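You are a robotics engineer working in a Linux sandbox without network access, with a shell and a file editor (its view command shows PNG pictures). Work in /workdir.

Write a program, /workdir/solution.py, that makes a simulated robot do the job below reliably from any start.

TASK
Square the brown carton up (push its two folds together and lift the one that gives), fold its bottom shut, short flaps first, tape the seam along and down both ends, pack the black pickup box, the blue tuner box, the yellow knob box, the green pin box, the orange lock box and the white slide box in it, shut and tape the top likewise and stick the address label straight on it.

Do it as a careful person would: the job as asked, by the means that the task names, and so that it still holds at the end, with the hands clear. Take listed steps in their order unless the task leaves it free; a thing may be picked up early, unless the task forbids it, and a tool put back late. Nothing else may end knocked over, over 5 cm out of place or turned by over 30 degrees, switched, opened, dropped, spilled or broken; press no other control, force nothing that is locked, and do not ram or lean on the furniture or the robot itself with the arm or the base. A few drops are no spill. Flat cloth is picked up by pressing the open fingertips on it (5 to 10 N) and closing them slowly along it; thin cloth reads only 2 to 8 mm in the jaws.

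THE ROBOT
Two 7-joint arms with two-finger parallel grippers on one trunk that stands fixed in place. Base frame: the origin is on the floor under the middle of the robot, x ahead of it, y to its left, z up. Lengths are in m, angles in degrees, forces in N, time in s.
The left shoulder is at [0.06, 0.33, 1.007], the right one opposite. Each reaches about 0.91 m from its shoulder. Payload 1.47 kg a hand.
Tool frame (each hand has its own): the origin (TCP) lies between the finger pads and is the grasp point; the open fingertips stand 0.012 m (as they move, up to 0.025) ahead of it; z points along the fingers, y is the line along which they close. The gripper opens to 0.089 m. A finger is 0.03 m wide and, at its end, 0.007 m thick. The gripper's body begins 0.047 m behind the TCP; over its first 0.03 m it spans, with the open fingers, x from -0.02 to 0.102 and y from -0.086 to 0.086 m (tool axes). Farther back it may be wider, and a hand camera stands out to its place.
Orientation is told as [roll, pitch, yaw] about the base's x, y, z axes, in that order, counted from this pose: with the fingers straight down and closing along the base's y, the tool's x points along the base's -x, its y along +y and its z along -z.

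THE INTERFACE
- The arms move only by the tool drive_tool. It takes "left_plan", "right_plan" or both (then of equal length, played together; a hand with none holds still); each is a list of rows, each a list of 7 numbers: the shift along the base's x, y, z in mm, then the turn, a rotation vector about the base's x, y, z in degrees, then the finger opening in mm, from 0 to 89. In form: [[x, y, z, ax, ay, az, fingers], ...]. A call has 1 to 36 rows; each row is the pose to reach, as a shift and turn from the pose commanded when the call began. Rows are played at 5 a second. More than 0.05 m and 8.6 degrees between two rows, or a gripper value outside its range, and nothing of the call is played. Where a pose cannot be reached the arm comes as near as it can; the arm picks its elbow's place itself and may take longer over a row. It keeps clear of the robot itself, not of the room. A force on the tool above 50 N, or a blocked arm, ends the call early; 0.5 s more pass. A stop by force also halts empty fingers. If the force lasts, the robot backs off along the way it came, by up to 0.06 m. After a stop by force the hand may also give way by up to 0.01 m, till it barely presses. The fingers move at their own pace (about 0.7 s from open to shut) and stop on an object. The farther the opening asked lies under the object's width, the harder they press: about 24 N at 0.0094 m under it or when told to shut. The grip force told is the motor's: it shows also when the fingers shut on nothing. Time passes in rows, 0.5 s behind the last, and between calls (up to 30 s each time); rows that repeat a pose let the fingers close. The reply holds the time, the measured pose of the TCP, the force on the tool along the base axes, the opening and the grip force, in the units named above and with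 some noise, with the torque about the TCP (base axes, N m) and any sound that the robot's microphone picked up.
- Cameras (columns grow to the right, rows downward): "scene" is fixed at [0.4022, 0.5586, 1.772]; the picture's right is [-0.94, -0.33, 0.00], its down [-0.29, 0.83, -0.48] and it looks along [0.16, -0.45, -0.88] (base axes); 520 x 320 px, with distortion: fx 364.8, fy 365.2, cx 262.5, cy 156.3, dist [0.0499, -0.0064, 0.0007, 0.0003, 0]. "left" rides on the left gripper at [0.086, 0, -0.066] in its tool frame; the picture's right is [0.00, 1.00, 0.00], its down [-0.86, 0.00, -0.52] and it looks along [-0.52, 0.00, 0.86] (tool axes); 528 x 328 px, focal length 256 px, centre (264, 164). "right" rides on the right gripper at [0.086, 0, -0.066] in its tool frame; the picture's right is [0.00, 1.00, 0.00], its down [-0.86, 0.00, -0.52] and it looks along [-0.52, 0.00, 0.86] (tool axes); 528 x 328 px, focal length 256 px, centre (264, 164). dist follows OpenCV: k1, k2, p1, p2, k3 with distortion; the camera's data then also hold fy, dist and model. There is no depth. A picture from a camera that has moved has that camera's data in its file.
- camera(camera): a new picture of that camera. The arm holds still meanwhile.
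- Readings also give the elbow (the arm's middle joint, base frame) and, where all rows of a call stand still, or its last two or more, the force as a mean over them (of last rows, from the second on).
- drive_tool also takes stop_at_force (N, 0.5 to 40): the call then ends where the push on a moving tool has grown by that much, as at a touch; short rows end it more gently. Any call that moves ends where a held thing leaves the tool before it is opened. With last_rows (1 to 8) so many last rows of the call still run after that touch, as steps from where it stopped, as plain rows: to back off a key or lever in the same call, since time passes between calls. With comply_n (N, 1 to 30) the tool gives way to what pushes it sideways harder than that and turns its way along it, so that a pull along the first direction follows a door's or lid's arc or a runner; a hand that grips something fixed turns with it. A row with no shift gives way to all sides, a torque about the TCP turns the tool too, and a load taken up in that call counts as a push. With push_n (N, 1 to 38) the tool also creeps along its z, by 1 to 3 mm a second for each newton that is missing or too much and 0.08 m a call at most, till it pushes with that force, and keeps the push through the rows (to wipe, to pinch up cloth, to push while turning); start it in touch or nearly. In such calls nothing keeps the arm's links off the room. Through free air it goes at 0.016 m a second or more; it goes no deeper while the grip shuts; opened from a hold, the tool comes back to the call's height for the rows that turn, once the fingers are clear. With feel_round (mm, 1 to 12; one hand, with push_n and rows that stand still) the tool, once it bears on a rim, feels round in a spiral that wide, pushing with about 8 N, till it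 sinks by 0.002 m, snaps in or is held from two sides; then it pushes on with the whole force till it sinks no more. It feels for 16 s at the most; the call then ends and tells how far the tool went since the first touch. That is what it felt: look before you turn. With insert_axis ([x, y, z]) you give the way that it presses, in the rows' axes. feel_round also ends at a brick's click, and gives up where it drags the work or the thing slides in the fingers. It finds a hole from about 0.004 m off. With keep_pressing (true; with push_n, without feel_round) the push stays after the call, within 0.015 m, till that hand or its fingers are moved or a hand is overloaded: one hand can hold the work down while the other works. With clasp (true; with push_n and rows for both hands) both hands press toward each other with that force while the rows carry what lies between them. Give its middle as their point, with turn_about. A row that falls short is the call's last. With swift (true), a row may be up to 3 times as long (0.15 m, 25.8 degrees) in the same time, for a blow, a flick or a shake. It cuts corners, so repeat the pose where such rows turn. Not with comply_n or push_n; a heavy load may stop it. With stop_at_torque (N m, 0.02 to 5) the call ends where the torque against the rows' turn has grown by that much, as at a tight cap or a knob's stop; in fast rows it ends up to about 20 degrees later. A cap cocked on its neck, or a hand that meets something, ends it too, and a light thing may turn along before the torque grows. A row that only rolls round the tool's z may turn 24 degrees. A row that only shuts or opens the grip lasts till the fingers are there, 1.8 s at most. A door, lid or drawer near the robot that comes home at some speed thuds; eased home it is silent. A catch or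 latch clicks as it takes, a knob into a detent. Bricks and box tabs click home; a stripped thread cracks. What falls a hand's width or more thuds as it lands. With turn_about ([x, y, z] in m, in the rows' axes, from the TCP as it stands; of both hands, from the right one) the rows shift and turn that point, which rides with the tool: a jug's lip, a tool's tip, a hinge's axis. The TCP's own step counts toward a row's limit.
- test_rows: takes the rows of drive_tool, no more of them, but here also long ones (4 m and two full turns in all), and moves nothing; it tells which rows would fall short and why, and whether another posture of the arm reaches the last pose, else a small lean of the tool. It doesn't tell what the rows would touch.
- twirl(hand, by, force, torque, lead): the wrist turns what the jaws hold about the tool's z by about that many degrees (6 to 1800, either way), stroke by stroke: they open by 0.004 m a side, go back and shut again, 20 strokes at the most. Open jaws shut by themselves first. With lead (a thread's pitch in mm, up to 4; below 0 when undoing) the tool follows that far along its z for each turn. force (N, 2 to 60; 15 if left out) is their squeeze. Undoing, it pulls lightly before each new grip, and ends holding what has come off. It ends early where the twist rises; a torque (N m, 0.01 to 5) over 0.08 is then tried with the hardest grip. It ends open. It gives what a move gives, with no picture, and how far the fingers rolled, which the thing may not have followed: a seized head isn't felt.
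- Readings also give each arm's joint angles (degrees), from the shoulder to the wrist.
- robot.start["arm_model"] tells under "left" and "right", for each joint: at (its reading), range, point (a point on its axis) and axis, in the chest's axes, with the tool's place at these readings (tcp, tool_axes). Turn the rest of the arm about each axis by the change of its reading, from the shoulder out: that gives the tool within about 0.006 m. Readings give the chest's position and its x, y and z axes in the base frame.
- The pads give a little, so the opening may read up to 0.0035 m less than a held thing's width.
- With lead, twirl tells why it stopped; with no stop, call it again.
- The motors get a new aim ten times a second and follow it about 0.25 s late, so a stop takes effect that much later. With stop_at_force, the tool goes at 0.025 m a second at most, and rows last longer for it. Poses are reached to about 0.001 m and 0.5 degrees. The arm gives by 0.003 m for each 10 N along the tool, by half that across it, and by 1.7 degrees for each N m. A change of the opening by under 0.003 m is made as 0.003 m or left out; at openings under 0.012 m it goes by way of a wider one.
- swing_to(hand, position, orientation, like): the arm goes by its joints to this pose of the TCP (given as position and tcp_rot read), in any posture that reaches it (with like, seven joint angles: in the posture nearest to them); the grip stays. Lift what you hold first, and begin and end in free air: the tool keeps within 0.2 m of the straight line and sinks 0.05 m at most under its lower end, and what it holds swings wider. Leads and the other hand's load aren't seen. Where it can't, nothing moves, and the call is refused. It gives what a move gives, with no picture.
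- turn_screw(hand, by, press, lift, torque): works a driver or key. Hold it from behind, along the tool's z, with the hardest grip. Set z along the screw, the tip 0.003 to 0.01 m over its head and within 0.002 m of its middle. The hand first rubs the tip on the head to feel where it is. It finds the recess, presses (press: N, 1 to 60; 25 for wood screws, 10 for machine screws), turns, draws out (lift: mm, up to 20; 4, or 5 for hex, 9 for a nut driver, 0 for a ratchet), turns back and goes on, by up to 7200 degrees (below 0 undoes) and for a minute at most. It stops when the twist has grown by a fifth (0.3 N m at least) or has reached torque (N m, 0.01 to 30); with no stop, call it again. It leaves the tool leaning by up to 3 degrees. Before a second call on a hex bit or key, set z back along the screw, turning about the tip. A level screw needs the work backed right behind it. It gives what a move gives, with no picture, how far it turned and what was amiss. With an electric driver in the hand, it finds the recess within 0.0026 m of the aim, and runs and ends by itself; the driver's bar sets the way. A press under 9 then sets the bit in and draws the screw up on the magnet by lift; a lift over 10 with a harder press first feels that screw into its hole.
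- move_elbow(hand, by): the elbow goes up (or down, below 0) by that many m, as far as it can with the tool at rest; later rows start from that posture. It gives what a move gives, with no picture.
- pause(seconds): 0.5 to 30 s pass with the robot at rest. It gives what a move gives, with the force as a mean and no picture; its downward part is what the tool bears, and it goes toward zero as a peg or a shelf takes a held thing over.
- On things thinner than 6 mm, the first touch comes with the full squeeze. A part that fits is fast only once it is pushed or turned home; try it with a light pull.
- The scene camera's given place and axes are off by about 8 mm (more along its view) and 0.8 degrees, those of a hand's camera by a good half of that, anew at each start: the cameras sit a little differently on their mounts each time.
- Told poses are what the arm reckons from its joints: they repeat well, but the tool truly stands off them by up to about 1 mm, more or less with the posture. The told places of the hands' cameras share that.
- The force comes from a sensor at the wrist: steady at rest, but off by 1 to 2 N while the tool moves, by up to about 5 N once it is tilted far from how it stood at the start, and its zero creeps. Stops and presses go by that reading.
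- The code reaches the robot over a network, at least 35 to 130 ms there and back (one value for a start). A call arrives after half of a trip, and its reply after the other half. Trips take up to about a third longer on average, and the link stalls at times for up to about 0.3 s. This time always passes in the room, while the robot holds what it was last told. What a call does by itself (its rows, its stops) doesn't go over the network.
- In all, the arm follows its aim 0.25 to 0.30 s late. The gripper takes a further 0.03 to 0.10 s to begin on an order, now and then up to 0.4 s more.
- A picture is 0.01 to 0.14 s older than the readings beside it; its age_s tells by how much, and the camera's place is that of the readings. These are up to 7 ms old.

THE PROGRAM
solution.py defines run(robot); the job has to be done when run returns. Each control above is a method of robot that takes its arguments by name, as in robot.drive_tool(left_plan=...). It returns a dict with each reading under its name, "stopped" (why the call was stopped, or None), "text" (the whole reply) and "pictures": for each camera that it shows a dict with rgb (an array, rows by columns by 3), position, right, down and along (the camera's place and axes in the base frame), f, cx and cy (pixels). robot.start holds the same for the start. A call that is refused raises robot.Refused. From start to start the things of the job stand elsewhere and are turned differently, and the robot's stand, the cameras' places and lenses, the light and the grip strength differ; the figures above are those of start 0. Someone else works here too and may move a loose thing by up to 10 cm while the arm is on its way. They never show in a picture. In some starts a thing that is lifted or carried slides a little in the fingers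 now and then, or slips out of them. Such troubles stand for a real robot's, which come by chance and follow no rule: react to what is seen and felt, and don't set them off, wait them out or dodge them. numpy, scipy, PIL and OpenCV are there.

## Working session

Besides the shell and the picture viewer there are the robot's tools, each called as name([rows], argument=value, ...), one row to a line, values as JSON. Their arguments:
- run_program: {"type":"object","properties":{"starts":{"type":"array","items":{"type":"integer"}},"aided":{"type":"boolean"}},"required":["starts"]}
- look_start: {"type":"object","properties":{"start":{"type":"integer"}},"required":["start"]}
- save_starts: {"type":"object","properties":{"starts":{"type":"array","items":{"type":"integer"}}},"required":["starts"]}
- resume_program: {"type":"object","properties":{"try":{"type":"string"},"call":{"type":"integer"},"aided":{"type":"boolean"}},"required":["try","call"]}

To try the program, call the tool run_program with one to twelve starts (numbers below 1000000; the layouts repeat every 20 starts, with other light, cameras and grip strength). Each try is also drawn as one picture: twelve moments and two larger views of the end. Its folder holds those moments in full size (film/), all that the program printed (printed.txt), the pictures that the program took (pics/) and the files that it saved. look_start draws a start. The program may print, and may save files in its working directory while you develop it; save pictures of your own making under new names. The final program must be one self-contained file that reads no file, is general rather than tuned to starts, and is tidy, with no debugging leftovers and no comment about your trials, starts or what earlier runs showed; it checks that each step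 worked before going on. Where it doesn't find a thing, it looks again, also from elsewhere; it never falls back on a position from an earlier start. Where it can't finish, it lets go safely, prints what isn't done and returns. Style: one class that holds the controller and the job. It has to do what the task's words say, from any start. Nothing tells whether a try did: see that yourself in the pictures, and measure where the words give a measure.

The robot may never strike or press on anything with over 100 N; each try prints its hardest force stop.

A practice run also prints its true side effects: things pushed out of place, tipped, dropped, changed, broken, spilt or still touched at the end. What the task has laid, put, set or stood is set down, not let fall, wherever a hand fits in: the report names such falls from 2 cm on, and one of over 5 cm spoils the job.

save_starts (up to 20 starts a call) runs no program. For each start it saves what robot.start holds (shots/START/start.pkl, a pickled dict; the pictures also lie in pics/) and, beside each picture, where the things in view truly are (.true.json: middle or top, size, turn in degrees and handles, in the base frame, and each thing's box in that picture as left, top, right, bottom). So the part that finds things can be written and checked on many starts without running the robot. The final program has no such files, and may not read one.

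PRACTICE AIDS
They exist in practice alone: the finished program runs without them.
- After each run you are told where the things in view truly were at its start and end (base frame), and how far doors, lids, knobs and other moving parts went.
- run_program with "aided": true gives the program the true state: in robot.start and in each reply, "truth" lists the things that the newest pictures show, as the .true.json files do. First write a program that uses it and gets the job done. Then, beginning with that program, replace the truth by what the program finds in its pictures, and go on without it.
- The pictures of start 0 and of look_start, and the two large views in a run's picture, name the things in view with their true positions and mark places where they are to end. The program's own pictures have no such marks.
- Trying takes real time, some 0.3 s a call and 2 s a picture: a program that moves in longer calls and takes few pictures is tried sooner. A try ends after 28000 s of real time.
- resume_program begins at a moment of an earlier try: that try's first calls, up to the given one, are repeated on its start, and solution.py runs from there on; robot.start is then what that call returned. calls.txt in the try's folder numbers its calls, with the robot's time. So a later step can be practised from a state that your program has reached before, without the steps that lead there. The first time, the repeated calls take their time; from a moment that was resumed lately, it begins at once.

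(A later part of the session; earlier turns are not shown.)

```bash
cd /workdir && ls && wc -l *.py && cat core.py
```

```text
__pycache__
aik.py
base.py
core.py
dev.py
dry.py
drypack.py
exp_square.py
eyes.py
fake.py
full_aided.py
geo.py
job.py
kin.py
label_resume.py
mont.py
pics
runs
shots
solution.py
start0
steps.py
tr.py
v
    48 aik.py
   205 base.py
   490 core.py
   102 dev.py
    43 dry.py
    18 drypack.py
    38 exp_square.py
    74 eyes.py
    25 fake.py
     5 full_aided.py
    41 geo.py
   640 job.py
    59 kin.py
    14 label_resume.py
    15 mont.py
    42 solution.py
    45 steps.py
    14 tr.py
  1918 total
import functools
import math
import re

import cv2
import numpy as np
from scipy.spatial.transform import Rotation

X, Y, Z = np.eye(3)
HANDS = ('left', 'right')
SIDE = {'left': -1, 'right': 1}
TABLE = 0.85

# ---------------------------------------------------------------- geometry

def vec(*parts):
    return np.array(parts, float)


def unit(v):
    return v / np.linalg.norm(v, axis=-1, keepdims=True)


def sind(angle):
    return np.sin(np.radians(angle))


def cosd(angle):
    return np.cos(np.radians(angle))


def level(heading):
    """Level unit vector of that heading."""
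    return vec(cosd(heading), sind(heading), 0)


def heading_of(v):
    return math.degrees(math.atan2(v[1], v[0]))


def wrap(angle, period=360):
    return (angle + period / 2) % period - period / 2


def at_height(point, z):
    return vec(point[0], point[1], z)


def turn(axis, angle):
    return Rotation.from_rotvec(unit(axis) * math.radians(angle)).as_matrix()


def turn_between(a, b):
    """Rotation vector, in degrees, that takes the axes a to the axes b."""
    return np.degrees(Rotation.from_matrix(b @ a.T).as_rotvec())


def frame(z, x):
    """Tool axes with the fingers along z and the camera as far toward x as that allows."""
    z = unit(z)
    x = unit(x - (x @ z) * z)
    return np.column_stack([x, np.cross(z, x), z])


DOWN = frame(-Z, -X)

# A pose is (TCP, tool axes, opening in mm).

def shifted(pose, by):
    return pose[0] + by, pose[1], pose[2]


def opened(pose, opening):
    return pose[0], pose[1], opening


def backed(pose, by):
    return shifted(pose, -by * pose[1][:, 2])


def carried(pose, pivot, rotation, to):
    """The pose after what it holds has turned about pivot, and pivot has gone to another place."""
    return to + rotation @ (pose[0] - pivot), rotation @ pose[1], pose[2]


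def between(a, b, share):
    rotation = Rotation.from_rotvec(np.radians(turn_between(a[1], b[1])) * share).as_matrix()
    return a[0] + (b[0] - a[0]) * share, rotation @ a[1], a[2] + (b[2] - a[2]) * share


def subdivide(paths, step, angle):
    """Equally long lists of poses, filled in so that no hand goes or turns more than that at once."""
    rows = {hand: [] for hand in paths}
    for k in range(len(next(iter(paths.values()))) - 1):
        count = max(math.ceil(max(np.linalg.norm(p[k + 1][0] - p[k][0]) / step,
                                  np.linalg.norm(turn_between(p[k][1], p[k + 1][1])) / angle, 1) - 1e-6)
                    for p in paths.values())
        for hand, p in paths.items():
            rows[hand] += [between(p[k], p[k + 1], i / count) for i in range(1, count + 1)]
    return rows


def tip_lead(opening):
    """How far the fingertips stand ahead of the TCP."""
    return math.sqrt(0.055 ** 2 - (opening / 2000 - 0.009) ** 2) - 0.030


def view_pose(target, distance, azimuth, elevation, roll=0):
    """The pose from which a hand's camera looks down on the target, and sees it clear of the shut fingers."""
    along = cosd(elevation) * level(azimuth) - sind(elevation) * Z
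    right = turn(along, roll) @ level(azimuth - 90)
    axes = turn(right, -8) @ np.column_stack([right, np.cross(along, right), along]) @ CAMERA_AXES.T
    return target - distance * along - axes @ CAMERA_AT, axes, 0


def touching(axes, point, normal, opening=0):
    """Pose whose fingertips, centred over the point, just touch the plane there."""
    n = axes.T @ normal
    rim = 0.015 * abs(n[0]) + (0.007 + opening / 2000) * abs(n[1])
    return point + normal * rim - axes[:, 2] * tip_lead(opening), axes, opening


# ---------------------------------------------------------------- the arms

SHOULDER = {'left': vec(0.06, 0.33, 1.007), 'right': vec(0.06, -0.33, 1.007)}
UPPER_ARM, FOREARM, WRIST_TO_TCP = vec(0.0525, 0, 0.293), vec(-0.0775, 0, 0.3425), vec(-0.076, 0, 0.247)
JOINT_LOW, JOINT_HIGH = vec(-175, -116, -175, -3, -175, -95, -175), vec(175, 118, 175, 181, 175, 178, 175)
FLANGE = np.diag([-1.0, -1.0, 1.0])
CAMERA_AT = vec(0.086, 0, -0.066)
CAMERA_AXES = np.array([[0, 1, 0], [-0.8563, 0, -0.5165], [-0.5165, 0, 0.8563]]).T

# Balls (x, y, z, radius) that fill the links and the gripper, each in its own axes.
LINK_BALLS = {
    2: [(0, 0, 0, .07), (0, 0, .08, .055), (0, 0, .15, .052), (.02, 0, .22, .052)],
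    3: [(0, .04, 0, .056), (0, -.04, 0, .056), (-.05, 0, .07, .055), (-.0775, 0, .14, .048),
        (-.0775, 0, .21, .046), (-.0775, 0, .28, .046)],
    5: [(0, .03, 0, .05), (0, -.03, 0, .05), (-.076, 0, 0, .046), (-.076, 0, .05, .045), (-.076, 0, .1, .042)],
}
BODY_BALLS = [(0, 0, -.115, .04), (0, .026, -.075, .028), (0, -.026, -.075, .028), (-.035, 0, -.1, .023),
              (-.047, 0, -.085, .012),
              (.092, 0, -.083, .024), (.075, 0, -.115, .014), (.055, 0, -.14, .014)]


def spin(axis, angles):
    """Rotation matrices about the base's y (1) or z (2), one for each angle in radians."""
    i, j = ((2, 0), (0, 1))[axis - 1]
    m = np.zeros(np.shape(angles) + (3, 3))
    m[..., axis, axis] = 1
    m[..., i, i] = m[..., j, j] = np.cos(angles)
    m[..., j, i] = np.sin(angles)
    m[..., i, j] = -m[..., j, i]
    return m


def joint_signs(hand):
    return np.array([SIDE[hand], 1] * 3 + [SIDE[hand]])


def chain(hand, q):
    """For postures q (n x 7): each joint's place and the axes of the link after it, the TCP and the tool's axes."""
    angles = np.radians(q * joint_signs(hand))
    axes, links = np.eye(3), []
    for k in range(7):
        axes = axes @ spin(2 - k % 2, angles[:, k])
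        links.append(axes)
    shoulder = np.tile(SHOULDER[hand], (len(q), 1))
    elbow = shoulder + links[2] @ UPPER_ARM
    wrist = elbow + links[3] @ FOREARM
    tcp = wrist + links[5] @ WRIST_TO_TCP
    return [shoulder] * 3 + [elbow, wrist, wrist, tcp], links, tcp, links[6] @ FLANGE


def postures(hand, pose, step=6):
    """All postures that reach the pose, in steps of the last joint."""
    last = np.radians(np.arange(-168, 169, step)).repeat(2)
    branch = np.tile([1, -1], len(last) // 2)
    hand_axes = pose[1] @ FLANGE @ spin(2, -last)
    to_wrist = pose[0] - hand_axes @ WRIST_TO_TCP - SHOULDER[hand]
    upper, fore = np.linalg.norm(UPPER_ARM), np.linalg.norm(FOREARM)
    bend = ((to_wrist ** 2).sum(1) - upper ** 2 - fore ** 2) / (2 * upper * fore)
    elbow = math.atan2(*UPPER_ARM[::2]) - math.atan2(*FOREARM[::2]) + np.arccos(np.clip(bend, -1, 1))
    line, fore_axis = unit(UPPER_ARM + spin(1, elbow) @ FOREARM), spin(1, elbow)[:, :, 2]
    aim, pitch_axis = unit(to_wrist), hand_axes[:, :, 1]
    across = aim - (aim * pitch_axis).sum(1, keepdims=True) * pitch_axis
    share = (line * fore_axis).sum(1) / np.linalg.norm(across, axis=1)
    forearm = (share[:, None] * unit(across)
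               + (branch * np.sqrt(np.clip(1 - share ** 2, 0, 1)))[:, None] * np.cross(pitch_axis, unit(across)))

    def triad(a, b):
        c = unit(np.cross(a, b) + 1e-12)
        return np.stack([a, c, np.cross(a, c)], -1)

    arm = triad(aim, forearm) @ triad(line, fore_axis).transpose(0, 2, 1)
    rest = (arm @ spin(1, elbow)).transpose(0, 2, 1) @ hand_axes
    q = np.degrees(np.stack([np.arctan2(arm[:, 1, 2], arm[:, 0, 2]), np.arccos(np.clip(arm[:, 2, 2], -1, 1)),
                             np.arctan2(arm[:, 2, 1], -arm[:, 2, 0]), elbow, np.arctan2(-rest[:, 0, 1], rest[:, 1, 1]),
                             np.arctan2(-rest[:, 2, 0], rest[:, 2, 2]), last], 1))[(abs(bend) < 1) & (abs(share) < 1)]
    q = np.vstack([q, wrap(q * [1, -1, 1, 1, 1, 1, 1] + [180, 0, 180, 0, 0, 0, 0])]) * joint_signs(hand)
    return q[(joint_room(q) > 5) & (abs(q[:, [0, 2]]).max(1) < 135)]


def joint_room(q):
    return np.minimum(q - JOINT_LOW, JOINT_HIGH - q).min(-1)


def follow(hand, q, poses):
    """The postures (poses x n x 7) that the robot's least-motion rule runs through, and how far each run falls short."""
    run, short = [q], np.zeros(len(q))
    for a, b in zip(poses, poses[1:]):
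        for target, axes, _ in subdivide({hand: [a, b]}, 0.025, 7)[hand] + [b]:
            places, links, tcp, tool = chain(hand, q)
            pivots = np.stack([links[k][:, :, 2 - k % 2] for k in range(7)], 1) * joint_signs(hand)[:, None]
            jacobian = np.concatenate([np.cross(pivots, tcp[:, None] - np.stack(places, 1)), 0.2 * pivots], 2)
            error = np.hstack([target - tcp, 0.1 * np.cross(tool, axes, axis=-2).sum(2)])
            gram = jacobian.transpose(0, 2, 1) @ jacobian + 2e-5 * np.eye(6)
            change = np.degrees(jacobian @ np.linalg.solve(gram, error[:, :, None]))[:, :, 0]
            q = q + np.clip(change, -25, 25)
        short = np.maximum(short, np.linalg.norm(b[0] - chain(hand, q)[2], axis=1))
        run.append(q)
    return np.array(run), short


def balls(hand, q, opening, load=()):
    """Balls (n x m x 4) that fill the arm, the gripper, what it holds and, as the last two, the fingertips."""
    places, links, tcp, tool = chain(hand, q)
    half, tip = opening / 2000, tip_lead(opening)
    fingers = [(0, side * (half + out), tip - back, radius)
               for out, back, radius in ((.025, .06, .022), (.006, .033, .015), (.001, .011, .011)) for side in (1, -1)]
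    parts = [(places[k], links[k], LINK_BALLS[k]) for k in LINK_BALLS] + [(tcp, tool, BODY_BALLS + list(load) + fingers)]
    centres = [origin[:, None] + np.array(part)[:, :3] @ axes.transpose(0, 2, 1) for origin, axes, part in parts]
    radii = np.array([ball[3] for _, _, part in parts for ball in part])
    return np.concatenate([np.concatenate(centres, 1), np.broadcast_to(radii[:, None], (len(q), len(radii), 1))], 2)


def ball_gap(a, b):
    apart = np.linalg.norm(a[..., :, None, :3] - b[..., None, :, :3], axis=-1)
    return (apart - a[..., :, None, 3] - b[..., None, :, 3]).min((-1, -2))


def block_gap(some_balls, block):
    """Least room between the balls and a block, given as centre, heading (None for an upright drum) and half sizes."""
    centre, heading, half = block
    out = abs((some_balls[..., :3] - centre) @ turn(Z, heading or 0))
    if heading is None:
        out = np.stack([np.hypot(out[..., 0], out[..., 1]) - half[0], out[..., 2] - half[2]], -1)
    else:
        out = out - half
    distance = np.linalg.norm(np.maximum(out, 0), axis=-1) + np.minimum(out.max(-1), 0)
    return (distance - some_balls[..., 3]).min(-1)


def shortfall(room, wanted):
    """Cost that is 0 with the wanted room, 1 with half of it and 4 with none."""
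    return 4 * np.clip(1 - room / wanted, 0, None) ** 2


def strain(hand, q):
    """How awkward the postures are: near a joint's end, stretched out, or with the elbow in or down."""
    places = chain(hand, q)[0]
    aim, elbow = unit(places[4] - places[0]), places[3] - places[0]
    up = unit(Z - aim * aim[:, 2:])
    swivel = np.degrees(np.arctan2((elbow * np.cross(aim, up)).sum(1) * SIDE[hand], (elbow * up).sum(1)))
    return (2 * shortfall(joint_room(q) - 3, 24) + 2 * shortfall(q[:, 3] - 25, 24) + shortfall(165 - q[:, 3], 16)
            + ((swivel - 25) / 70) ** 2 + (q[:, 4] / 200) ** 2)


class Core:
    """Motion layer."""

    def __init__(self, robot):
        self.robot = robot
        self.reply = robot.start if 'left_position' in robot.start else robot.pause(seconds=0.5)
        self.aim = {hand: self.measured(hand) for hand in HANDS}
        self.load = {hand: () for hand in HANDS}
        self.busy = set()
        self.random = np.random.default_rng(0)
        self.blocks = {}

    # ------------------------------------------------------------ readings

    def measured(self, hand):
        axes = Rotation.from_euler('xyz', self.reply[hand + '_tcp_rot'], degrees=True).as_matrix() @ DOWN
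        return vec(*self.reply[hand + '_position']), axes, min(89.0, self.width(hand))

    def width(self, hand):
        return 1000 * self.reply[hand + '_grip_width']

    def force(self, hand):
        return vec(*self.reply[hand + '_ft_force'])

    def joints(self, hand):
        return vec(*self.reply[hand + '_joint angles'])

    def resync(self, hand):
        self.aim[hand] = opened(self.measured(hand), self.aim[hand][2])

    # ------------------------------------------------------------ straight moves

    def play(self, paths, step=0.04, angle=8.0, rest=0, loose=False, **options):
        """Drives the hands through their poses together.

        Tells whether it ended early: by a stop that was asked for or, if loose, at the end of an arm's reach."""
        rows = subdivide({hand: [self.aim[hand]] + list(p) for hand, p in paths.items()}, step, angle)
        rows = {hand: r + r[-1:] * rest for hand, r in rows.items()}
        while len(next(iter(rows.values()))):
            self.reply = self.robot.drive_tool(**options, **{
                hand + '_plan': [[*map(float, (p - self.aim[hand][0]) * 1000),
                                  *map(float, turn_between(self.aim[hand][1], axes)), float(opening)]
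                                 for p, axes, opening in r[:36]] for hand, r in rows.items()})
            why, text = self.reply['stopped'], self.reply['text']
            short = re.search(r'row (\d+): [^)]*short by ([\d.]+) m and ([\d.]+)', text)
            done = int(re.search(r'stopped in row (\d+)', text).group(1)) if why else int(short.group(1)) if short else 36
            for hand, r in rows.items():
                self.aim[hand] = r[:done][-1]
            if why or short:
                for hand in rows:
                    self.resync(hand)
                if why and 'left the tool' in why:
                    print('   stop:', why, self.busy, [self.width(hand) for hand in HANDS])
                    if any(self.width(hand) < self.aim[hand][2] + 1 for hand in self.busy):
                        raise RuntimeError('a thing slipped out of the fingers')
                    rows = subdivide({hand: [self.aim[hand]] + r[done - 1:] for hand, r in rows.items()}, step, angle)
                    continue
                if (why and 'as much as was asked' in why) or (short and loose):
                    return True
                raise RuntimeError(f'a move ended early ({why or short.group(0)})')
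            rows = {hand: r[36:] for hand, r in rows.items()}
        return False

    def go(self, hand, *poses, **options):
        return self.play({hand: poses}, **options)

    def shift(self, hand, by, **options):
        return self.go(hand, shifted(self.aim[hand], by), **options)

    def grip(self, hand, opening):
        self.aim[hand] = opened(self.aim[hand], opening)
        self.go(hand, self.aim[hand], rest=4)

    def wait(self, seconds):
        self.reply = self.robot.pause(seconds=seconds)

    # ------------------------------------------------------------ planning

    def body(self, hand, q=None, opening=None):
        q = self.joints(hand)[None] if q is None else q
        return balls(hand, q, self.aim[hand][2] if opening is None else opening, self.load[hand])

    def room(self, shapes, touched=()):
        """Room that an arm's balls (poses x ... x 4) have to the shoulders and to the things on the table.

        touched tells for some things from which pose on they do not count."""
        columns = np.array([(*(SHOULDER[hand] - Z * down), 0.055) for hand in HANDS for down in (0, 0.1, 0.2)])
        room = np.minimum(ball_gap(shapes[..., 10:, :], columns) - 0.02, (shapes[..., 8:-2, 2] - shapes[..., 8:-2, 3]).min(-1) - TABLE)
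        for name, block in self.blocks.items():
            count = 2 * touched[name] if name in touched else len(room)
            room[:count] = np.minimum(room[:count], block_gap(shapes[:count, ..., 4:, :], block))
        return room

    def rate(self, hand, path, touched, start=None):
        """The best few ways in which the arm can play the path, each as cost, first posture and balls on the way."""
        poses = [path[0]] + [between(a, b, share) for a, b in zip(path, path[1:]) for share in (0.5, 1)]
        q = postures(hand, poses[0]) if start is None else start[None]
        if not len(q):
            return []
        q = q[np.argsort(strain(hand, q))[:50 if len(path) < 8 else 120:2]]
        run, short = follow(hand, q, poses)
        strides = [3 + np.linalg.norm(b[0] - a[0]) / 0.004 + np.linalg.norm(turn_between(a[1], b[1])) for a, b in zip(poses, poses[1:])]
        haste = (abs(np.diff(run, axis=0)).max(2) / np.reshape(strides, (-1, 1))).max(0, initial=0)
        shapes = np.array([self.body(hand, r, pose[2]) for r, pose in zip(run, poses)])
        cost = (strain(hand, run.reshape(-1, 7)).reshape(run.shape[:2]).max(0) + 2000 * np.clip(short - 0.001, 0, None)
                + 2 * shortfall(self.room(shapes, touched).min(0), 0.012) + 4 * np.clip(haste - 1.2, 0, None)
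                + abs(q - self.joints(hand)).max(1) / 600 + abs(q - self.home(hand))[:, :3].max(1) / 300)
        return [(cost[k], q[k], shapes[:, k]) for k in np.argsort(cost)[:6:2]]

    def choose(self, path, options, **touched):
        """Cost, option and first posture for each hand in options, such that path(hand, option) suits the arms best.

        Earlier options are preferred. A hand without options stays where it is or, if it is free, goes home."""
        found = {}
        for hand in HANDS:
            found[hand] = [] if hand in options else [(0, None, None, self.body(hand))]
            if hand not in options and hand not in self.busy:
                found[hand].append((0.1, None, self.home(hand), self.body(hand, self.home(hand)[None])))
            for rank, option in enumerate(options.get(hand, ())):
                found[hand] += [(cost + rank / max(10, len(options[hand])), option, q, shapes)
                                for cost, q, shapes in self.rate(hand, path(hand, option), touched)]
            found[hand] = sorted(found[hand], key=lambda way: way[0])[:14]
        best = 1e6, None, None
        for left in found['left']:
            for right in found['right']:
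                if left[0] + right[0] < best[0]:
                    gap = ball_gap(left[3], right[3]).min()
                    cost = left[0] + right[0] + 2 * shortfall(gap, 0.03) + 0.2 * shortfall(gap, 0.08)
                    if cost < best[0]:
                        ways = {'left': left, 'right': right}
                        best = (cost, {hand: ways[hand][1] for hand in options},
                                {hand: way[2] for hand, way in ways.items() if way[2] is not None})
                        self.note = f'L {left[0]:.1f} R {right[0]:.1f} gap {1000 * gap:.0f}'
        return best

    def enter(self, path, options, **touched):
        """Chooses among the options and brings the hands to the first poses of their paths."""
        cost, chosen, starts = self.choose(path, options, **touched)
        if cost > 40:
            raise RuntimeError('the arms cannot reach the work')
        self.travel(starts)
        self.play({hand: path(hand, option)[:1] for hand, option in chosen.items()}, rest=3)
        return chosen

    @staticmethod
    @functools.cache
    def home(hand):
        pose = vec(0.3, -0.5 * SIDE[hand], 1.2), turn(Z, -160 * SIDE[hand]) @ DOWN, 0
        q = postures(hand, pose)
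        return q[strain(hand, q).argmin()]

    def raised(self, hand, q, by):
        """The posture nearest to q with the tool moved up and toward the shoulder."""
        _, _, tcp, tool = chain(hand, q[None])
        shift = by * (Z + 0.4 * unit(at_height(SHOULDER[hand] - tcp[0], 0)))
        return follow(hand, q[None], [(tcp[0], tool[0], 0), (tcp[0] + shift, tool[0], 0)])[0][-1, 0]

    def route(self, hand, a, b, other, detour):
        """The postures of a way from a to b past the other arm's balls, and how much room it lacks."""
        up_a, up_b, home = self.raised(hand, a, 0.12), self.raised(hand, b, 0.12), self.home(hand)
        ways = [] if detour else [[a, b], [a, up_a, b], [a, up_b, b], [a, up_a, up_b, b], [a, up_a, home, up_b, b]]
        for _ in range(60):
            via = (up_a + up_b) / 2 + self.random.normal(0, 25, 7)
            ways.append([a, up_a, via, up_b, b] if len(ways) % 2 else [a, (a + up_a) / 2, via, b])
        best = None
        for stops in ways:
            legs = [np.linspace(p, q, 4 * math.ceil(abs(q - p).max() / 36 + 1e-6) + 1)[1:] for p, q in zip(stops, stops[1:])]
            way = np.vstack([a] + legs)
            shapes = self.body(hand, way)
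            things = self.room(shapes)
            lack = float(joint_room(way[1:]).min() < 3)
            from_ends = np.linalg.norm(shapes[:, -1, :3] - shapes[[0, -1], None, -1, :3], axis=-1)
            for room, wanted in ((things, 0.03), (ball_gap(shapes, other), 0.05)):
                needed = np.minimum((room[[0, -1], None] - 0.003 + 0.15 * from_ends).min(0), wanted)
                lack += max(0, (needed - room).max())
            if best is None or lack < best[1] - 0.002:
                best = way[4::4], lack
            if lack < 0.002:
                break
        return best

    def ways_to(self, goals, detour):
        """The arms' ways to the postures, one arm after the other."""
        hands, best = list(goals), None
        moves = [[(hand, goals[hand]) for hand in order] for order in (hands, hands[::-1])[:len(hands)]]
        for steps in moves + [[(order[-1][0], self.home(order[-1][0]))] + order for order in moves]:
            now, ways = {hand: self.joints(hand) for hand in HANDS}, []
            for hand, goal in steps:
                other = HANDS[hand == 'left']
                if abs(goal - now[hand]).max() > 1:
                    ways.append((hand, *self.route(hand, now[hand], goal, self.body(other, now[other][None]), detour)))
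                now[hand] = goal
            lack = sum(way[2] for way in ways)
            if best is None or lack < best[0] - 0.002:
                best = lack, ways
            if lack < 0.004:
                break
        if best[0] > 0.004:
            print(f'   travel lacks {1000 * best[0]:.0f} mm')
        return [(hand, q) for hand, way, _ in best[1] for q in way]

    def travel(self, goals):
        """Takes the arms through free air to the postures."""
        for attempt in range(5):
            try:
                for hand, q in self.ways_to(goals, attempt > 0):
                    self.swing(hand, q)
                return
            except self.robot.Refused as refusal:
                print('   refused', hand, q.round(), refusal)
        raise RuntimeError('the arms found no way to the work')

    def swing(self, hand, q):
        _, _, tcp, tool = chain(hand, q[None])
        angles = Rotation.from_matrix(tool[0] @ DOWN).as_euler('xyz', degrees=True)
        self.reply = self.robot.swing_to(hand=hand, position=tcp[0].tolist(), orientation=angles.tolist(), like=q.tolist())
        self.resync(hand)
        if self.reply['stopped']:
            raise RuntimeError(f"a swing ended early ({self.reply['stopped']})")
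        if abs(self.joints(hand) - q)[[1, 3, 4, 5, 6]].max() > 8:
            print('   posture asked', q.round(), 'got', self.joints(hand).round())

    def park(self, *hands):
        self.travel({hand: self.home(hand) for hand in hands})
```

```bash
cd /workdir && cat job.py | head -420
```

```text
from eyes import *

FOLD = HALF_LENGTH + HALF_WIDTH - CARD
STRIP = 0.02

# Each box: its size, the side that the fingers span, its place in the carton (along, across), the height
# of what it stands on there, and where and how tilted the hand holds it so as to pass between the flaps.
BOXES = {
    'black': ((0.080, 0.045, 0.032), 1, (-0.031, -0.024), 0.006, 0.004, 5),
    'blue': ((0.075, 0.045, 0.030), 1, (0.031, -0.024), 0.006, 0.004, 5),
    'yellow': ((0.052, 0.042, 0.026), 0, (0.0, 0.043), 0.004, -0.005, 26),
    'green': ((0.052, 0.036, 0.022), 0, (0.0, 0.001), 0.039, 0.0, 10),
    'orange': ((0.050, 0.040, 0.026), 0, (0.0, -0.043), 0.039, 0.004, 4),
    'white': ((0.068, 0.030, 0.030), 0, (0.0, 0.044), 0.030, 0.0, 20),
}

# The tape gun, in its own axes: x toward its nose and z along its roller.
GUN_HELD_AT, GUN_HELD_AXES = vec(-0.053, -0.0178, -0.002), frame(vec(sind(46), 0, -cosd(46)), X)
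ROLLER, ROLLER_RADIUS = vec(0.140, -0.049, 0), 0.012
# Where the roller's axle passes the carton: beyond its ends, over its top, and at the tape's tails.
END, TOP, TAIL = OUTER[0] + ROLLER_RADIUS + 0.002, SHUT + ROLLER_RADIUS + 0.005, SHUT - 0.054
GUN_BALLS = [(-.13, -.019, 0, .018), (-.09, -.019, 0, .018), (.014, -.017, 0, .026), (.014, .031, 0, .026),
             (.062, -.017, 0, .026), (.062, .031, 0, .026), (.115, -.03, 0, .026)]
GUN_BLOCKS = {'handle': ((-0.08, -0.019, 0), 0, (0.068, 0.011, 0.017)), 'roll': ((0.038, 0.007, 0), None, (0.053, 0, 0.029)),
              'nose': ((0.09, -0.035, 0), 0, (0.063, 0.027, 0.029))}
GUN_LOAD = [(*(GUN_HELD_AXES.T @ (ball[:3] - GUN_HELD_AT)), ball[3]) for ball in np.array(GUN_BALLS)]


class Job(Eyes):

    # ------------------------------------------------------------ the carton

    def run(self):
        self.survey()
        self.square_up()
        self.stand_up()
        self.shut()
        self.lay_on_side()
        self.set_upright()
        self.bend_long_flaps(10, -85, -30, 8)
        for name in BOXES:
            self.pack(name)
        self.shut()

    def survey(self):
        self.blocks['bench'] = vec(0.9, 0, TABLE), 0, vec(0.65, 1.0, 0.25)
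        pictures = self.survey_pictures()
        del self.blocks['bench']
        label = self.find_label(pictures)
        self.blocks['feeder'] = at_height(label + 0.053 * X, TABLE + 0.041), 0, vec(0.06, 0.06, 0.041)
        self.blocks['leaflet'] = at_height(label + vec(0.16, 0.24, 0), TABLE + 0.1), 0, vec(0.06, 0.13, 0.125)
        self.blocks['clutter'] = at_height(label + 0.35 * X, TABLE + 0.05), 0, vec(0.3, 0.7, 0.05)
        self.set_gun(self.find_gun(pictures))
        for name in BOXES:
            self.blocks[name] = self.find_box(name, pictures)
        self.lying, self.taped = True, False
        self.set_carton(self.find_flat_carton(pictures))
        footprints = [corners(centre[None], turn(Z, heading)[None], half[None])
                      for centre, heading, half in (self.blocks[name] for name in (*BOXES, 'carton'))]
        self.bare_table = cv2.convexHull(np.float32(footprints).reshape(-1, 3)[:, :2].copy())
        spot = at_height(label + vec(np.interp(label[0], [0.62, 0.82], [-0.17, -0.225]), -0.135, 0), 0)
        self.work_place = spot, np.interp(label[0], [0.62, 0.8], [-72, -57])

    def set_carton(self, state):
        """Notes how the carton stands, and the room that it takes."""
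        self.state, self.heading = vec(*state), state[2]
        self.along, self.across = level(self.heading), level(self.heading + 90)
        panels = carton_panels(self.lying, self.taped, self.state)
        self.middle, points = panels[0][:4].mean(0), corners(*panels)
        self.blocks['carton'] = bounding_block(points[[0, 1, 2, 3, 8, 9, 10, 11]], self.heading)
        self.blocks['flaps'] = bounding_block(points[4:8], self.heading)

    def see_carton(self, place=None, heading=None, shear=None, short=None, long=None):
        """Looks for the carton, expecting it as last seen but for what is given."""
        state = self.state.copy()
        for index, value in ((slice(0, 2), None if place is None else place[:2]), (2, heading), (3, shear),
                             (slice(4, 6), short), (slice(6, 8), long)):
            if value is not None:
                state[index] = value
        self.set_carton(state)
        self.set_carton(self.find_carton(self.look(self.middle + 0.03 * Z * (not self.lying))))

    def shut(self):
        self.fold_short_flaps()
        self.bend_long_flaps(min(self.state[6:]) - 15, 96, 40, 3)
        self.take_gun()
        self.tape_right_end()
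        self.set_carton([*self.state[:4], 90, 90, 90, 90])
        self.tape_left_end()
        self.put_gun_back()
        self.see_carton()

    def on_carton(self, along, across, up):
        return self.middle + along * self.along + across * self.across + up * Z

    def both(self, pose, values, **options):
        """Plays pose(hand, value) for the values with both hands."""
        return self.play({hand: [pose(hand, value) for value in values] for hand in HANDS}, **options)

    def fold_pose(self, hand, stance, hold, angle=2, squeeze=0.0, up=0.0):
        """Shut fingers against a fold of the lying carton while its walls stand at that angle."""
        (offset, lean), (height, slant) = stance, hold
        height, slant = np.interp(angle, [16, 45], [height, 0]), np.interp(angle, [16, 45], [slant, 0])
        u, a, low = self.along, self.across, TABLE - self.middle[2]
        tilt, lift = np.interp(angle, [35, 85], [2, 52]), np.interp(angle, [45, 85], [0, 0.012])
        if hand == 'left':
            axes = frame(sind(tilt) * u + cosd(tilt) * (sind(lean) * a - cosd(lean) * Z), u)
            corner = self.on_carton(squeeze - FOLD - 0.03 * cosd(tilt), offset, low + 0.0015 + lift + 0.007 * sind(lean))
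        else:
            axes = frame(-sind(slant) * u - cosd(slant) * Z, -u)
            rise = angle - math.degrees(math.asin((0.03 * (sind(tilt) - sind(2)) + lift) / 0.21))
            corner = self.on_carton(FOLD - 0.14 * (1 - cosd(rise)) - squeeze, offset,
                                    low + height - 0.08 * max(squeeze, 0) + 0.14 * (sind(rise) - sind(2)))
        tip = corner - SIDE[hand] * 0.015 * axes[:, 0]
        return tip + up * Z - axes[:, 2] * tip_lead(0), axes, 0

    def square_up(self):
        """Pushes the folds together, lifts the right one and bends the creases past square."""
        self.see_carton()
        holds = [(0.0065, 8), (0.002, 1), (0.008, 8), (0.003, -6)]

        def path(hand, stance):
            return ([self.fold_pose(hand, stance, holds[0], 2, squeeze, up) for squeeze, up in ((-0.008, 0.06), (0, 0))]
                    + [self.fold_pose(hand, stance, holds[0], angle) for angle in (35, 60, 85, 105, 70, 40)])

        def move(stops, **options):
            self.both(lambda hand, stop: self.fold_pose(hand, stance, hold, *stop), stops, **options)

        ways = [{'left': [(offset, lean) for lean in (0, 12, 24)], 'right': [(offset, 0)]} for offset in (-0.01, -0.025, -0.04)]
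        way = min(ways, key=lambda way: self.choose(path, way, carton=0, flaps=0)[0] + ways.index(way))
        stance = self.enter(path, way, carton=0, flaps=0)['left']
        for hold in holds:
            squeeze = self.prise(move)
            if squeeze:
                break
        else:
            move([(2, -0.008, 0.06)])
            raise RuntimeError('the carton does not open')
        move([(angle, np.interp(angle, [16, 40, 85], [squeeze, 0.007, 0])) for angle in (18, 21, *range(25, 106, 5))])
        self.wait(6)
        move([(angle,) for angle in range(100, 34, -5)] + [(35, -0.01), (35, -0.01, 0.1)])
        self.see_carton(self.on_carton(-HALF_WIDTH * (1 - cosd(40)), 0, 0), shear=40)

    def prise(self, move):
        """Squeezes the flat carton and lifts one fold a little. Tells the squeeze if that has opened it, else lets go."""
        def span():
            tips = [self.measured(hand)[0] + tip_lead(0) * self.measured(hand)[1][:, 2] for hand in HANDS]
            return np.linalg.norm(tips[1] - tips[0])

        move([(2, -0.008, 0.012), (2, -0.008, 0.002)], step=0.02, rest=1)
        unloaded, squeeze = self.force('right'), 0
        move([(2, 0)], step=0.003)
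        while (push := (self.force('right') - unloaded) @ self.along) < 30 and squeeze < 0.04:
            squeeze += (34 - push) * 0.00055
            move([(2, squeeze)], step=0.004, rest=1)
        flat = span()
        move([(angle, squeeze) for angle in (4, 6, 8, 10, 12, 14, 16)], rest=1)
        print(f'   square squeeze {1000*squeeze:.0f} push {push:.0f} -> {(self.force("right") - unloaded) @ self.along:.0f} shrink {1000*(flat-span()):.1f}')
        if flat - span() > 0.0016 and (self.force('right') - unloaded) @ self.along > 12:
            return squeeze
        move([(angle, squeeze) for angle in (12, 8, 4, 2)] + [(2, -0.008, 0.002)], step=0.008)
        return None

    def pinch_upright(self, hand, option, shear, to, heading):
        """Poses that pinch the upper long flap of the lying carton and hold it upright with its middle at to."""
        offset, slant, camera = option
        axes = frame(cosd(slant) * self.across + sind(slant) * self.along, camera * self.along)
        pinch = self.on_carton(offset + HALF_WIDTH * cosd(shear), 0.015 - OPEN, HALF_WIDTH * sind(shear)), axes, 0
        poses = [shifted(backed(opened(pinch, 50), 0.07), 0.02 * Z), opened(pinch, 50), pinch]
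        high = at_height(self.middle, TABLE + 0.135)
        for share in np.linspace(0, 1, 5):
            rotation = turn(Z, share * (heading - self.heading)) @ turn(self.along, -90 * share)
            poses.append(carried(pinch, self.middle, rotation, high + share * (to - high)))
        return poses

    def stand_up(self):
        """Stands the half-open carton on its top flaps, and bends its creases past square so that it stays square."""
        (spot, heading), shear = self.work_place, self.state[3]
        to, u, a = at_height(spot, TABLE + OPEN + 0.02), level(heading), level(heading + 90)
        # Once it no longer bears its own weight, the carton springs open a little more.
        sprung = min(shear + 14, 90)

        def side(angle):
            return HALF_WIDTH * (cosd(angle) * u + sind(angle) * a)

        def left_path(hand, option):
            poses = self.pinch_upright(hand, option, shear, to + side(sprung) - side(shear), heading)
            return poses + [shifted(poses[-1], side(135) - side(sprung))]

        def right_path(hand, option):
            offset, tilt, camera = option
            axes = frame(-cosd(tilt) * Z - sind(tilt) * u, camera * u)
            pinch = to + offset * u + (OPEN - 0.015) * Z, axes, 0
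            return [backed(opened(shifted(pinch, -side(sprung)), 54), 0.07)] + [shifted(pinch, -side(angle)) for angle in (sprung, 135)]

        option = self.enter(left_path, {'left': [(-0.045, slant, 1) for slant in (30, 40, 20, 50)] + [(-0.03, 60, 1)]}, carton=0, flaps=0)['left']
        poses = left_path('left', option)
        self.go('left', poses[1], step=0.02)
        self.pinch('left')
        self.go('left', *poses[3:-1], step=0.025, angle=6)
        self.lying = False
        self.set_carton([*to[:2], heading, sprung, 0, 0, 0, 0])
        option = self.enter(right_path, {'right': [(offset, tilt, camera) for offset in (0.05, 0.06) for camera in (1, -1) for tilt in (20, 30, 10, 0)]}, carton=0, flaps=0)
        self.go('right', opened(right_path('right', option['right'])[1], 54), step=0.02)
        self.pinch('right')
        held = dict(self.aim)

        def pose(hand, angle):
            return shifted(held[hand], -SIDE[hand] * (side(angle) - side(sprung)))

        self.both(pose, np.linspace(sprung, 135, 19)[1:])
        self.wait(6)
        self.both(pose, np.linspace(135, 90, 10)[1:])
        self.both(lambda hand, down: shifted(pose(hand, 90), -down * Z), [0.012, 0.028], step=0.006, stop_at_force=4)
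        self.let_go(*HANDS)
        self.see_carton(shear=88)

    def pinch(self, hand):
        self.grip(hand, 0)
        if not 1.5 < self.width(hand) < 7:
            raise RuntimeError(f'the flap is not between the fingers {self.width(hand)}')
        self.busy.add(hand)

    def let_go(self, *hands):
        self.play({hand: [opened(self.aim[hand], 30)] for hand in hands}, rest=3)
        self.busy -= set(hands)
        self.play({hand: [backed(self.aim[hand], 0.07)] for hand in hands}, step=0.02)

    def fold_short_flaps(self):
        """Folds both short flaps in at once, and far past flat, since they spring back."""
        def pose(hand, option, angle, up=0.0):
            tilt, lean, camera = option
            inward = -SIDE[hand] * self.along
            axes = frame(sind(tilt) * inward + sind(lean) * self.across - Z, camera * self.along)
            flap, normal = sind(angle) * inward + cosd(angle) * Z, sind(angle) * Z - cosd(angle) * inward
            point = self.on_carton(0, 0.001 * lean, SHORT_HINGE) - HALF_LENGTH * inward + np.interp(angle, [0, 90], [0.045, 0.036]) * flap
            return shifted(touching(axes, point + CARD / 2 * normal, normal), up * Z)

        def path(hand, option):
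            return [pose(hand, option, -18, 0.06)] + [pose(hand, option, angle) for angle in (-15, 45, 100, 150)]

        chosen = self.enter(path, {'left': [(tilt, lean, camera) for tilt, lean in ((21, 0), (30, 0), (30, 12)) for camera in (1, -1)],
                                   'right': [(tilt, lean, 1) for tilt, lean in ((21, 0), (10, 0), (0, 0), (0, 12))]}, carton=0, flaps=0)
        self.both(lambda hand, angle: pose(hand, chosen[hand], angle), range(-15, 151, 5)[::3])
        self.wait(10)
        self.both(lambda hand, angle: pose(hand, chosen[hand], angle), range(140, 59, -10))
        self.both(lambda hand, up: pose(hand, chosen[hand], 60, up), [0.08])
        self.see_carton(short=85)

    def long_flap_pose(self, hand, option, angle, face, up=0.0):
        """Shut fingers against the outer (1) or inner (-1) face of a long flap; the left hand has the far one."""
        offset, tilt, camera = option
        inward = SIDE[hand] * self.across
        if hand == 'left':
            axes, lean, half = frame(sind(tilt) * self.along - cosd(tilt) * Z, camera * self.across), 0, 0.015
        else:
            axes, lean, half = frame(sind(tilt) * self.across - cosd(tilt) * Z, camera * self.along), -tilt, 0.007
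        slope = angle if (angle - lean) * face > 0 else lean
        normal = face * (sind(slope) * Z - cosd(slope) * inward)
        edge = self.on_carton(offset, 0, LONG_HINGE) - HALF_WIDTH * inward + FLAP * (sind(angle) * inward + cosd(angle) * Z)
        depth = 0.02 + half * abs(sind(slope - lean))
        return shifted(touching(axes, edge - depth * (sind(slope) * inward + cosd(slope) * Z) + CARD / 2 * normal, normal), up * Z)

    def bend_long_flaps(self, first, last, rest, hold):
        """Pushes both long flaps from the first angle to the last at once, and lets them back to about rest."""
        face = np.sign(last - first)

        def path(hand, option):
            return ([self.long_flap_pose(hand, option, first, face, 0.06)]
                    + [self.long_flap_pose(hand, option, angle, face) for angle in np.linspace(first, last, 4)])

        def pose(hand, angle, up=0.0):
            return self.long_flap_pose(hand, chosen[hand], angle, face, up)

        chosen = self.enter(path, {'left': [(-0.03, tilt, camera) for tilt in (30, 40, 20) for camera in (1, -1)],
                                   'right': [(-0.03, tilt, camera) for tilt in (35, 25) for camera in (1, -1)]}, carton=0, flaps=0)
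        self.both(pose, np.linspace(first, last, 20), step=0.02)
        self.wait(hold)
        self.both(pose, np.linspace(last, rest, 8)[1:])
        self.both(lambda hand, up: pose(hand, rest, up), [0.07])
        self.see_carton(long=0.55 * last)

    # ------------------------------------------------------------ the tape

    def press(self, hand, direction, force, unloaded, give):
        """Goes on along direction, by give per missing newton, until the hand pushes with that force. Tells how far."""
        gone = 0
        for _ in range(8):
            missing = force + (self.force(hand) - unloaded) @ direction
            if abs(missing) < 0.17 * force:
                return gone
            by = np.clip(missing * give, -0.005, 0.005)
            self.shift(hand, by * direction, rest=1)
            gone += by
        raise RuntimeError('the hand finds nothing to press on')

    def gun_pose(self, roller, lean):
        """The right hand's pose with the roller there and the handle leaning toward the carton's left end."""
        nose, spindle = sind(lean) * self.along - cosd(lean) * Z, -self.across
        axes = np.column_stack([nose, np.cross(spindle, nose), spindle])
        return roller + axes @ (GUN_HELD_AT - ROLLER), axes @ GUN_HELD_AXES, 0

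    def roller_poses(self, stops, lean):
        return [self.gun_pose(self.on_carton(along, 0, up), lean) for along, up in stops]

    def tape_right_end(self):
        """Rolls tape up the right end and onto the seam, while the left hand holds the long flaps down."""
        u = self.along

        def hold(option, up, opening=40):
            tilt, camera = option
            return touching(frame(sind(tilt) * u - cosd(tilt) * Z, camera * u), self.on_carton(-0.065, 0, SHUT + up), Z, opening)

        def path(hand, option):
            if hand == 'left':
                return [hold(option, 0.08, 60), *[hold(option, 0)] * 3, hold(option, 0.06)]
            return self.roller_poses([(END + 0.04, TAIL + 0.06), (END, TAIL), (END, TOP), (0.03, TOP), (0.04, TOP + 0.05)], 0)

        option = self.enter(path, {'left': [(tilt, camera) for camera in (1, -1) for tilt in (30, 40, 20)], 'right': [0]}, carton=0, flaps=0)['left']
        self.check_gun()
        self.go('left', hold(option, 0.05, 60), rest=2)
        bare = self.force('left')
        self.go('left', hold(option, -0.002), step=0.005)
        self.press('left', -Z, 11, bare, 0.0005)
        self.go('right', *self.roller_poses([(END + 0.02, TAIL)], 0), step=0.015, rest=2)
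        unloaded = self.force('right')
        self.go('right', *self.roller_poses([(END, TAIL)], 0), step=0.006)
        depth = self.roll((END, TAIL), (END, SHUT - 0.005), 0, -u, 5.5, unloaded, self.press('right', -u, 5.5, unloaded, 0.0015))
        corner = [(END - depth, SHUT + 0.004), (OUTER[0] - 0.002, SHUT + 0.013), (OUTER[0] - 0.005, TOP + 0.003), (OUTER[0] - 0.007, TOP)]
        self.go('right', *self.roller_poses(corner, 0), step=0.003)
        self.roll(corner[-1], (0.03, TOP), 0, -Z, 8, unloaded, self.press('right', -Z, 8, unloaded, 0.0005))
        self.play({'left': path('left', option)[-1:], 'right': path('right', 0)[-1:]}, step=0.015)

    def tape_left_end(self):
        """Rolls tape on along the seam and down the left end, while the left hand pins the carton to the table."""
        u, a = self.along, self.across

        def pin(option, up):
            along, *slant = option
            return touching(frame(slant[0] * u - slant[1] * a - Z, a), self.on_carton(along, 0.06, SHUT + up), Z)

        def path(hand, option):
            if hand == 'left':
                return [pin(option, 0.05), *[pin(option, 0)] * 5]
            return self.roller_poses([(0.045, TOP + 0.04), (0.045, TOP), (-END, TOP), (-END, TAIL), (-END - 0.02, TAIL), (-END - 0.02, TOP + 0.04)], option)

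        pins = [(along, *slant) for along in (-0.06, -0.01) for slant in ((0.5, 0.7), (0.7, 0.5), (0.3, 0.7), (1, 0.3), (0.8, 0.9))]
        chosen = self.enter(path, {'left': pins, 'right': [60, 55, 65]}, carton=0, flaps=0)
        lean = chosen['right']
        self.check_gun()
        self.play({'left': [pin(chosen['left'], 0.012)], 'right': self.roller_poses([(0.045, TOP + 0.012)], lean)}, step=0.015, rest=2)
        bare, unloaded = self.force('left'), self.force('right')
        self.play({'left': [pin(chosen['left'], -0.003)], 'right': self.roller_poses([(0.045, TOP - 0.005)], lean)}, step=0.004)
        self.press('left', -Z, 15, bare, 0.0005)
        depth = self.roll((0.045, TOP), (-OUTER[0], TOP), lean, -Z, 6, unloaded, 0.005 + self.press('right', -Z, 6, unloaded, 0.0012))
        corner = [(-OUTER[0] - (END - OUTER[0] - 0.005) * sind(angle), SHUT + (TOP - SHUT - depth) * cosd(angle)) for angle in (30, 60, 90)]
        self.go('right', *self.roller_poses(corner + [(0.005 - END, SHUT - 0.008)], lean), step=0.004)
        self.roll((-END, SHUT - 0.008), (-END, TAIL), lean, u, 6, unloaded, 0.005 + self.press('right', u, 6, unloaded, 0.0008))
        self.go('right', *path('right', lean)[-2:], step=0.012)
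        self.go('left', pin(chosen['left'], 0.05), step=0.015)

    def roll(self, first, last, lean, direction, force, unloaded, depth):
        """Rolls from first to last (along, up), pressed in by depth, which is kept such that it gives the force."""
        for along, up in np.linspace(first, last, math.ceil(math.dist(first, last) / 0.026) + 1)[1:]:
            self.go('right', self.gun_pose(self.on_carton(along, 0, up) + depth * direction, lean), step=0.006, rest=1)
            push = (unloaded - self.force('right')) @ direction
            print(f'[{1000*along:.0f},{1000*up:.0f} d{1000*depth:.0f} {push:.0f}N{"*" * ("heard: rip" in self.reply["text"])}]', end=' ')
            depth += self.press('right', direction, force, unloaded, 0.0007)
        return depth

    def set_gun(self, gun):
        """Notes where the tape gun lies, as centre and heading, and the room that it takes."""
        self.gun = gun
        for name, (centre, heading, half) in GUN_BLOCKS.items():
            self.blocks[name] = gun[0] + turn(Z, gun[1]) @ centre, heading if heading is None else gun[1], vec(*half)

    def gun_grasp(self, tilt):
        centre, heading = self.gun
        nose = level(heading)
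        return centre + turn(Z, heading) @ vec(-0.052, -0.019, 0.001), frame(sind(tilt) * nose - cosd(tilt) * Z, nose), 45

    def take_gun(self):
        self.set_gun(self.find_gun(self.look(self.gun[0], hands=['right'])))
        self.enter(lambda hand, _: [shifted(self.gun_grasp(42), 0.1 * Z), self.gun_grasp(42)], {'right': [0]}, **dict.fromkeys(GUN_BLOCKS, 0))
        self.set_gun(self.find_gun(self.pictures('right', 'scene')))
        self.go('right', self.gun_grasp(42), step=0.02)
        self.grip('right', 0)
        self.busy.add('right')
        self.shift('right', 0.15 * Z, step=0.015)
        self.check_gun()
        for name in GUN_BLOCKS:
            del self.blocks[name]
        self.load['right'] = GUN_LOAD

    def put_gun_back(self):
        centre, heading = self.gun
        axes = turn(Z, heading)
        down = centre + axes @ GUN_HELD_AT, axes @ GUN_HELD_AXES, 0
        self.enter(lambda hand, _: [shifted(down, 0.12 * Z), shifted(down, 0.02 * Z)], {'right': [0]})
        self.go('right', shifted(down, 0.02 * Z), step=0.02)
        self.go('right', shifted(down, -0.01 * Z), step=0.004, stop_at_force=5)
        self.grip('right', 45)
        self.load['right'] = ()
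        self.busy.discard('right')
        self.set_gun(self.gun)
        self.go('right', shifted(backed(self.aim['right'], 0.04), 0.08 * Z))

    # ------------------------------------------------------------ turning the carton over

    def lay_on_side(self):
        """Clasps the carton's ends and lays it down with its shut bottom away from the robot."""
        u, a, pivot, heading = self.along, self.across, self.on_carton(0, 0, 0.006), -90
        to = at_height(self.work_place[0] + 0.035 * level(heading + 90), TABLE + OUTER[1])

        def path(hand, option, gap=-0.006):
            swing, tilt = option
            inward = -SIDE[hand] * u
            axes = frame(cosd(tilt) * (sind(swing) * a - cosd(swing) * Z) + sind(tilt) * inward, -inward)
            clasp = touching(axes, pivot - (OUTER[0] + gap) * inward, -inward, 50)
            poses = [shifted(clasp, 0.03 * Z - 0.04 * inward), shifted(clasp, -0.012 * inward), clasp]
```

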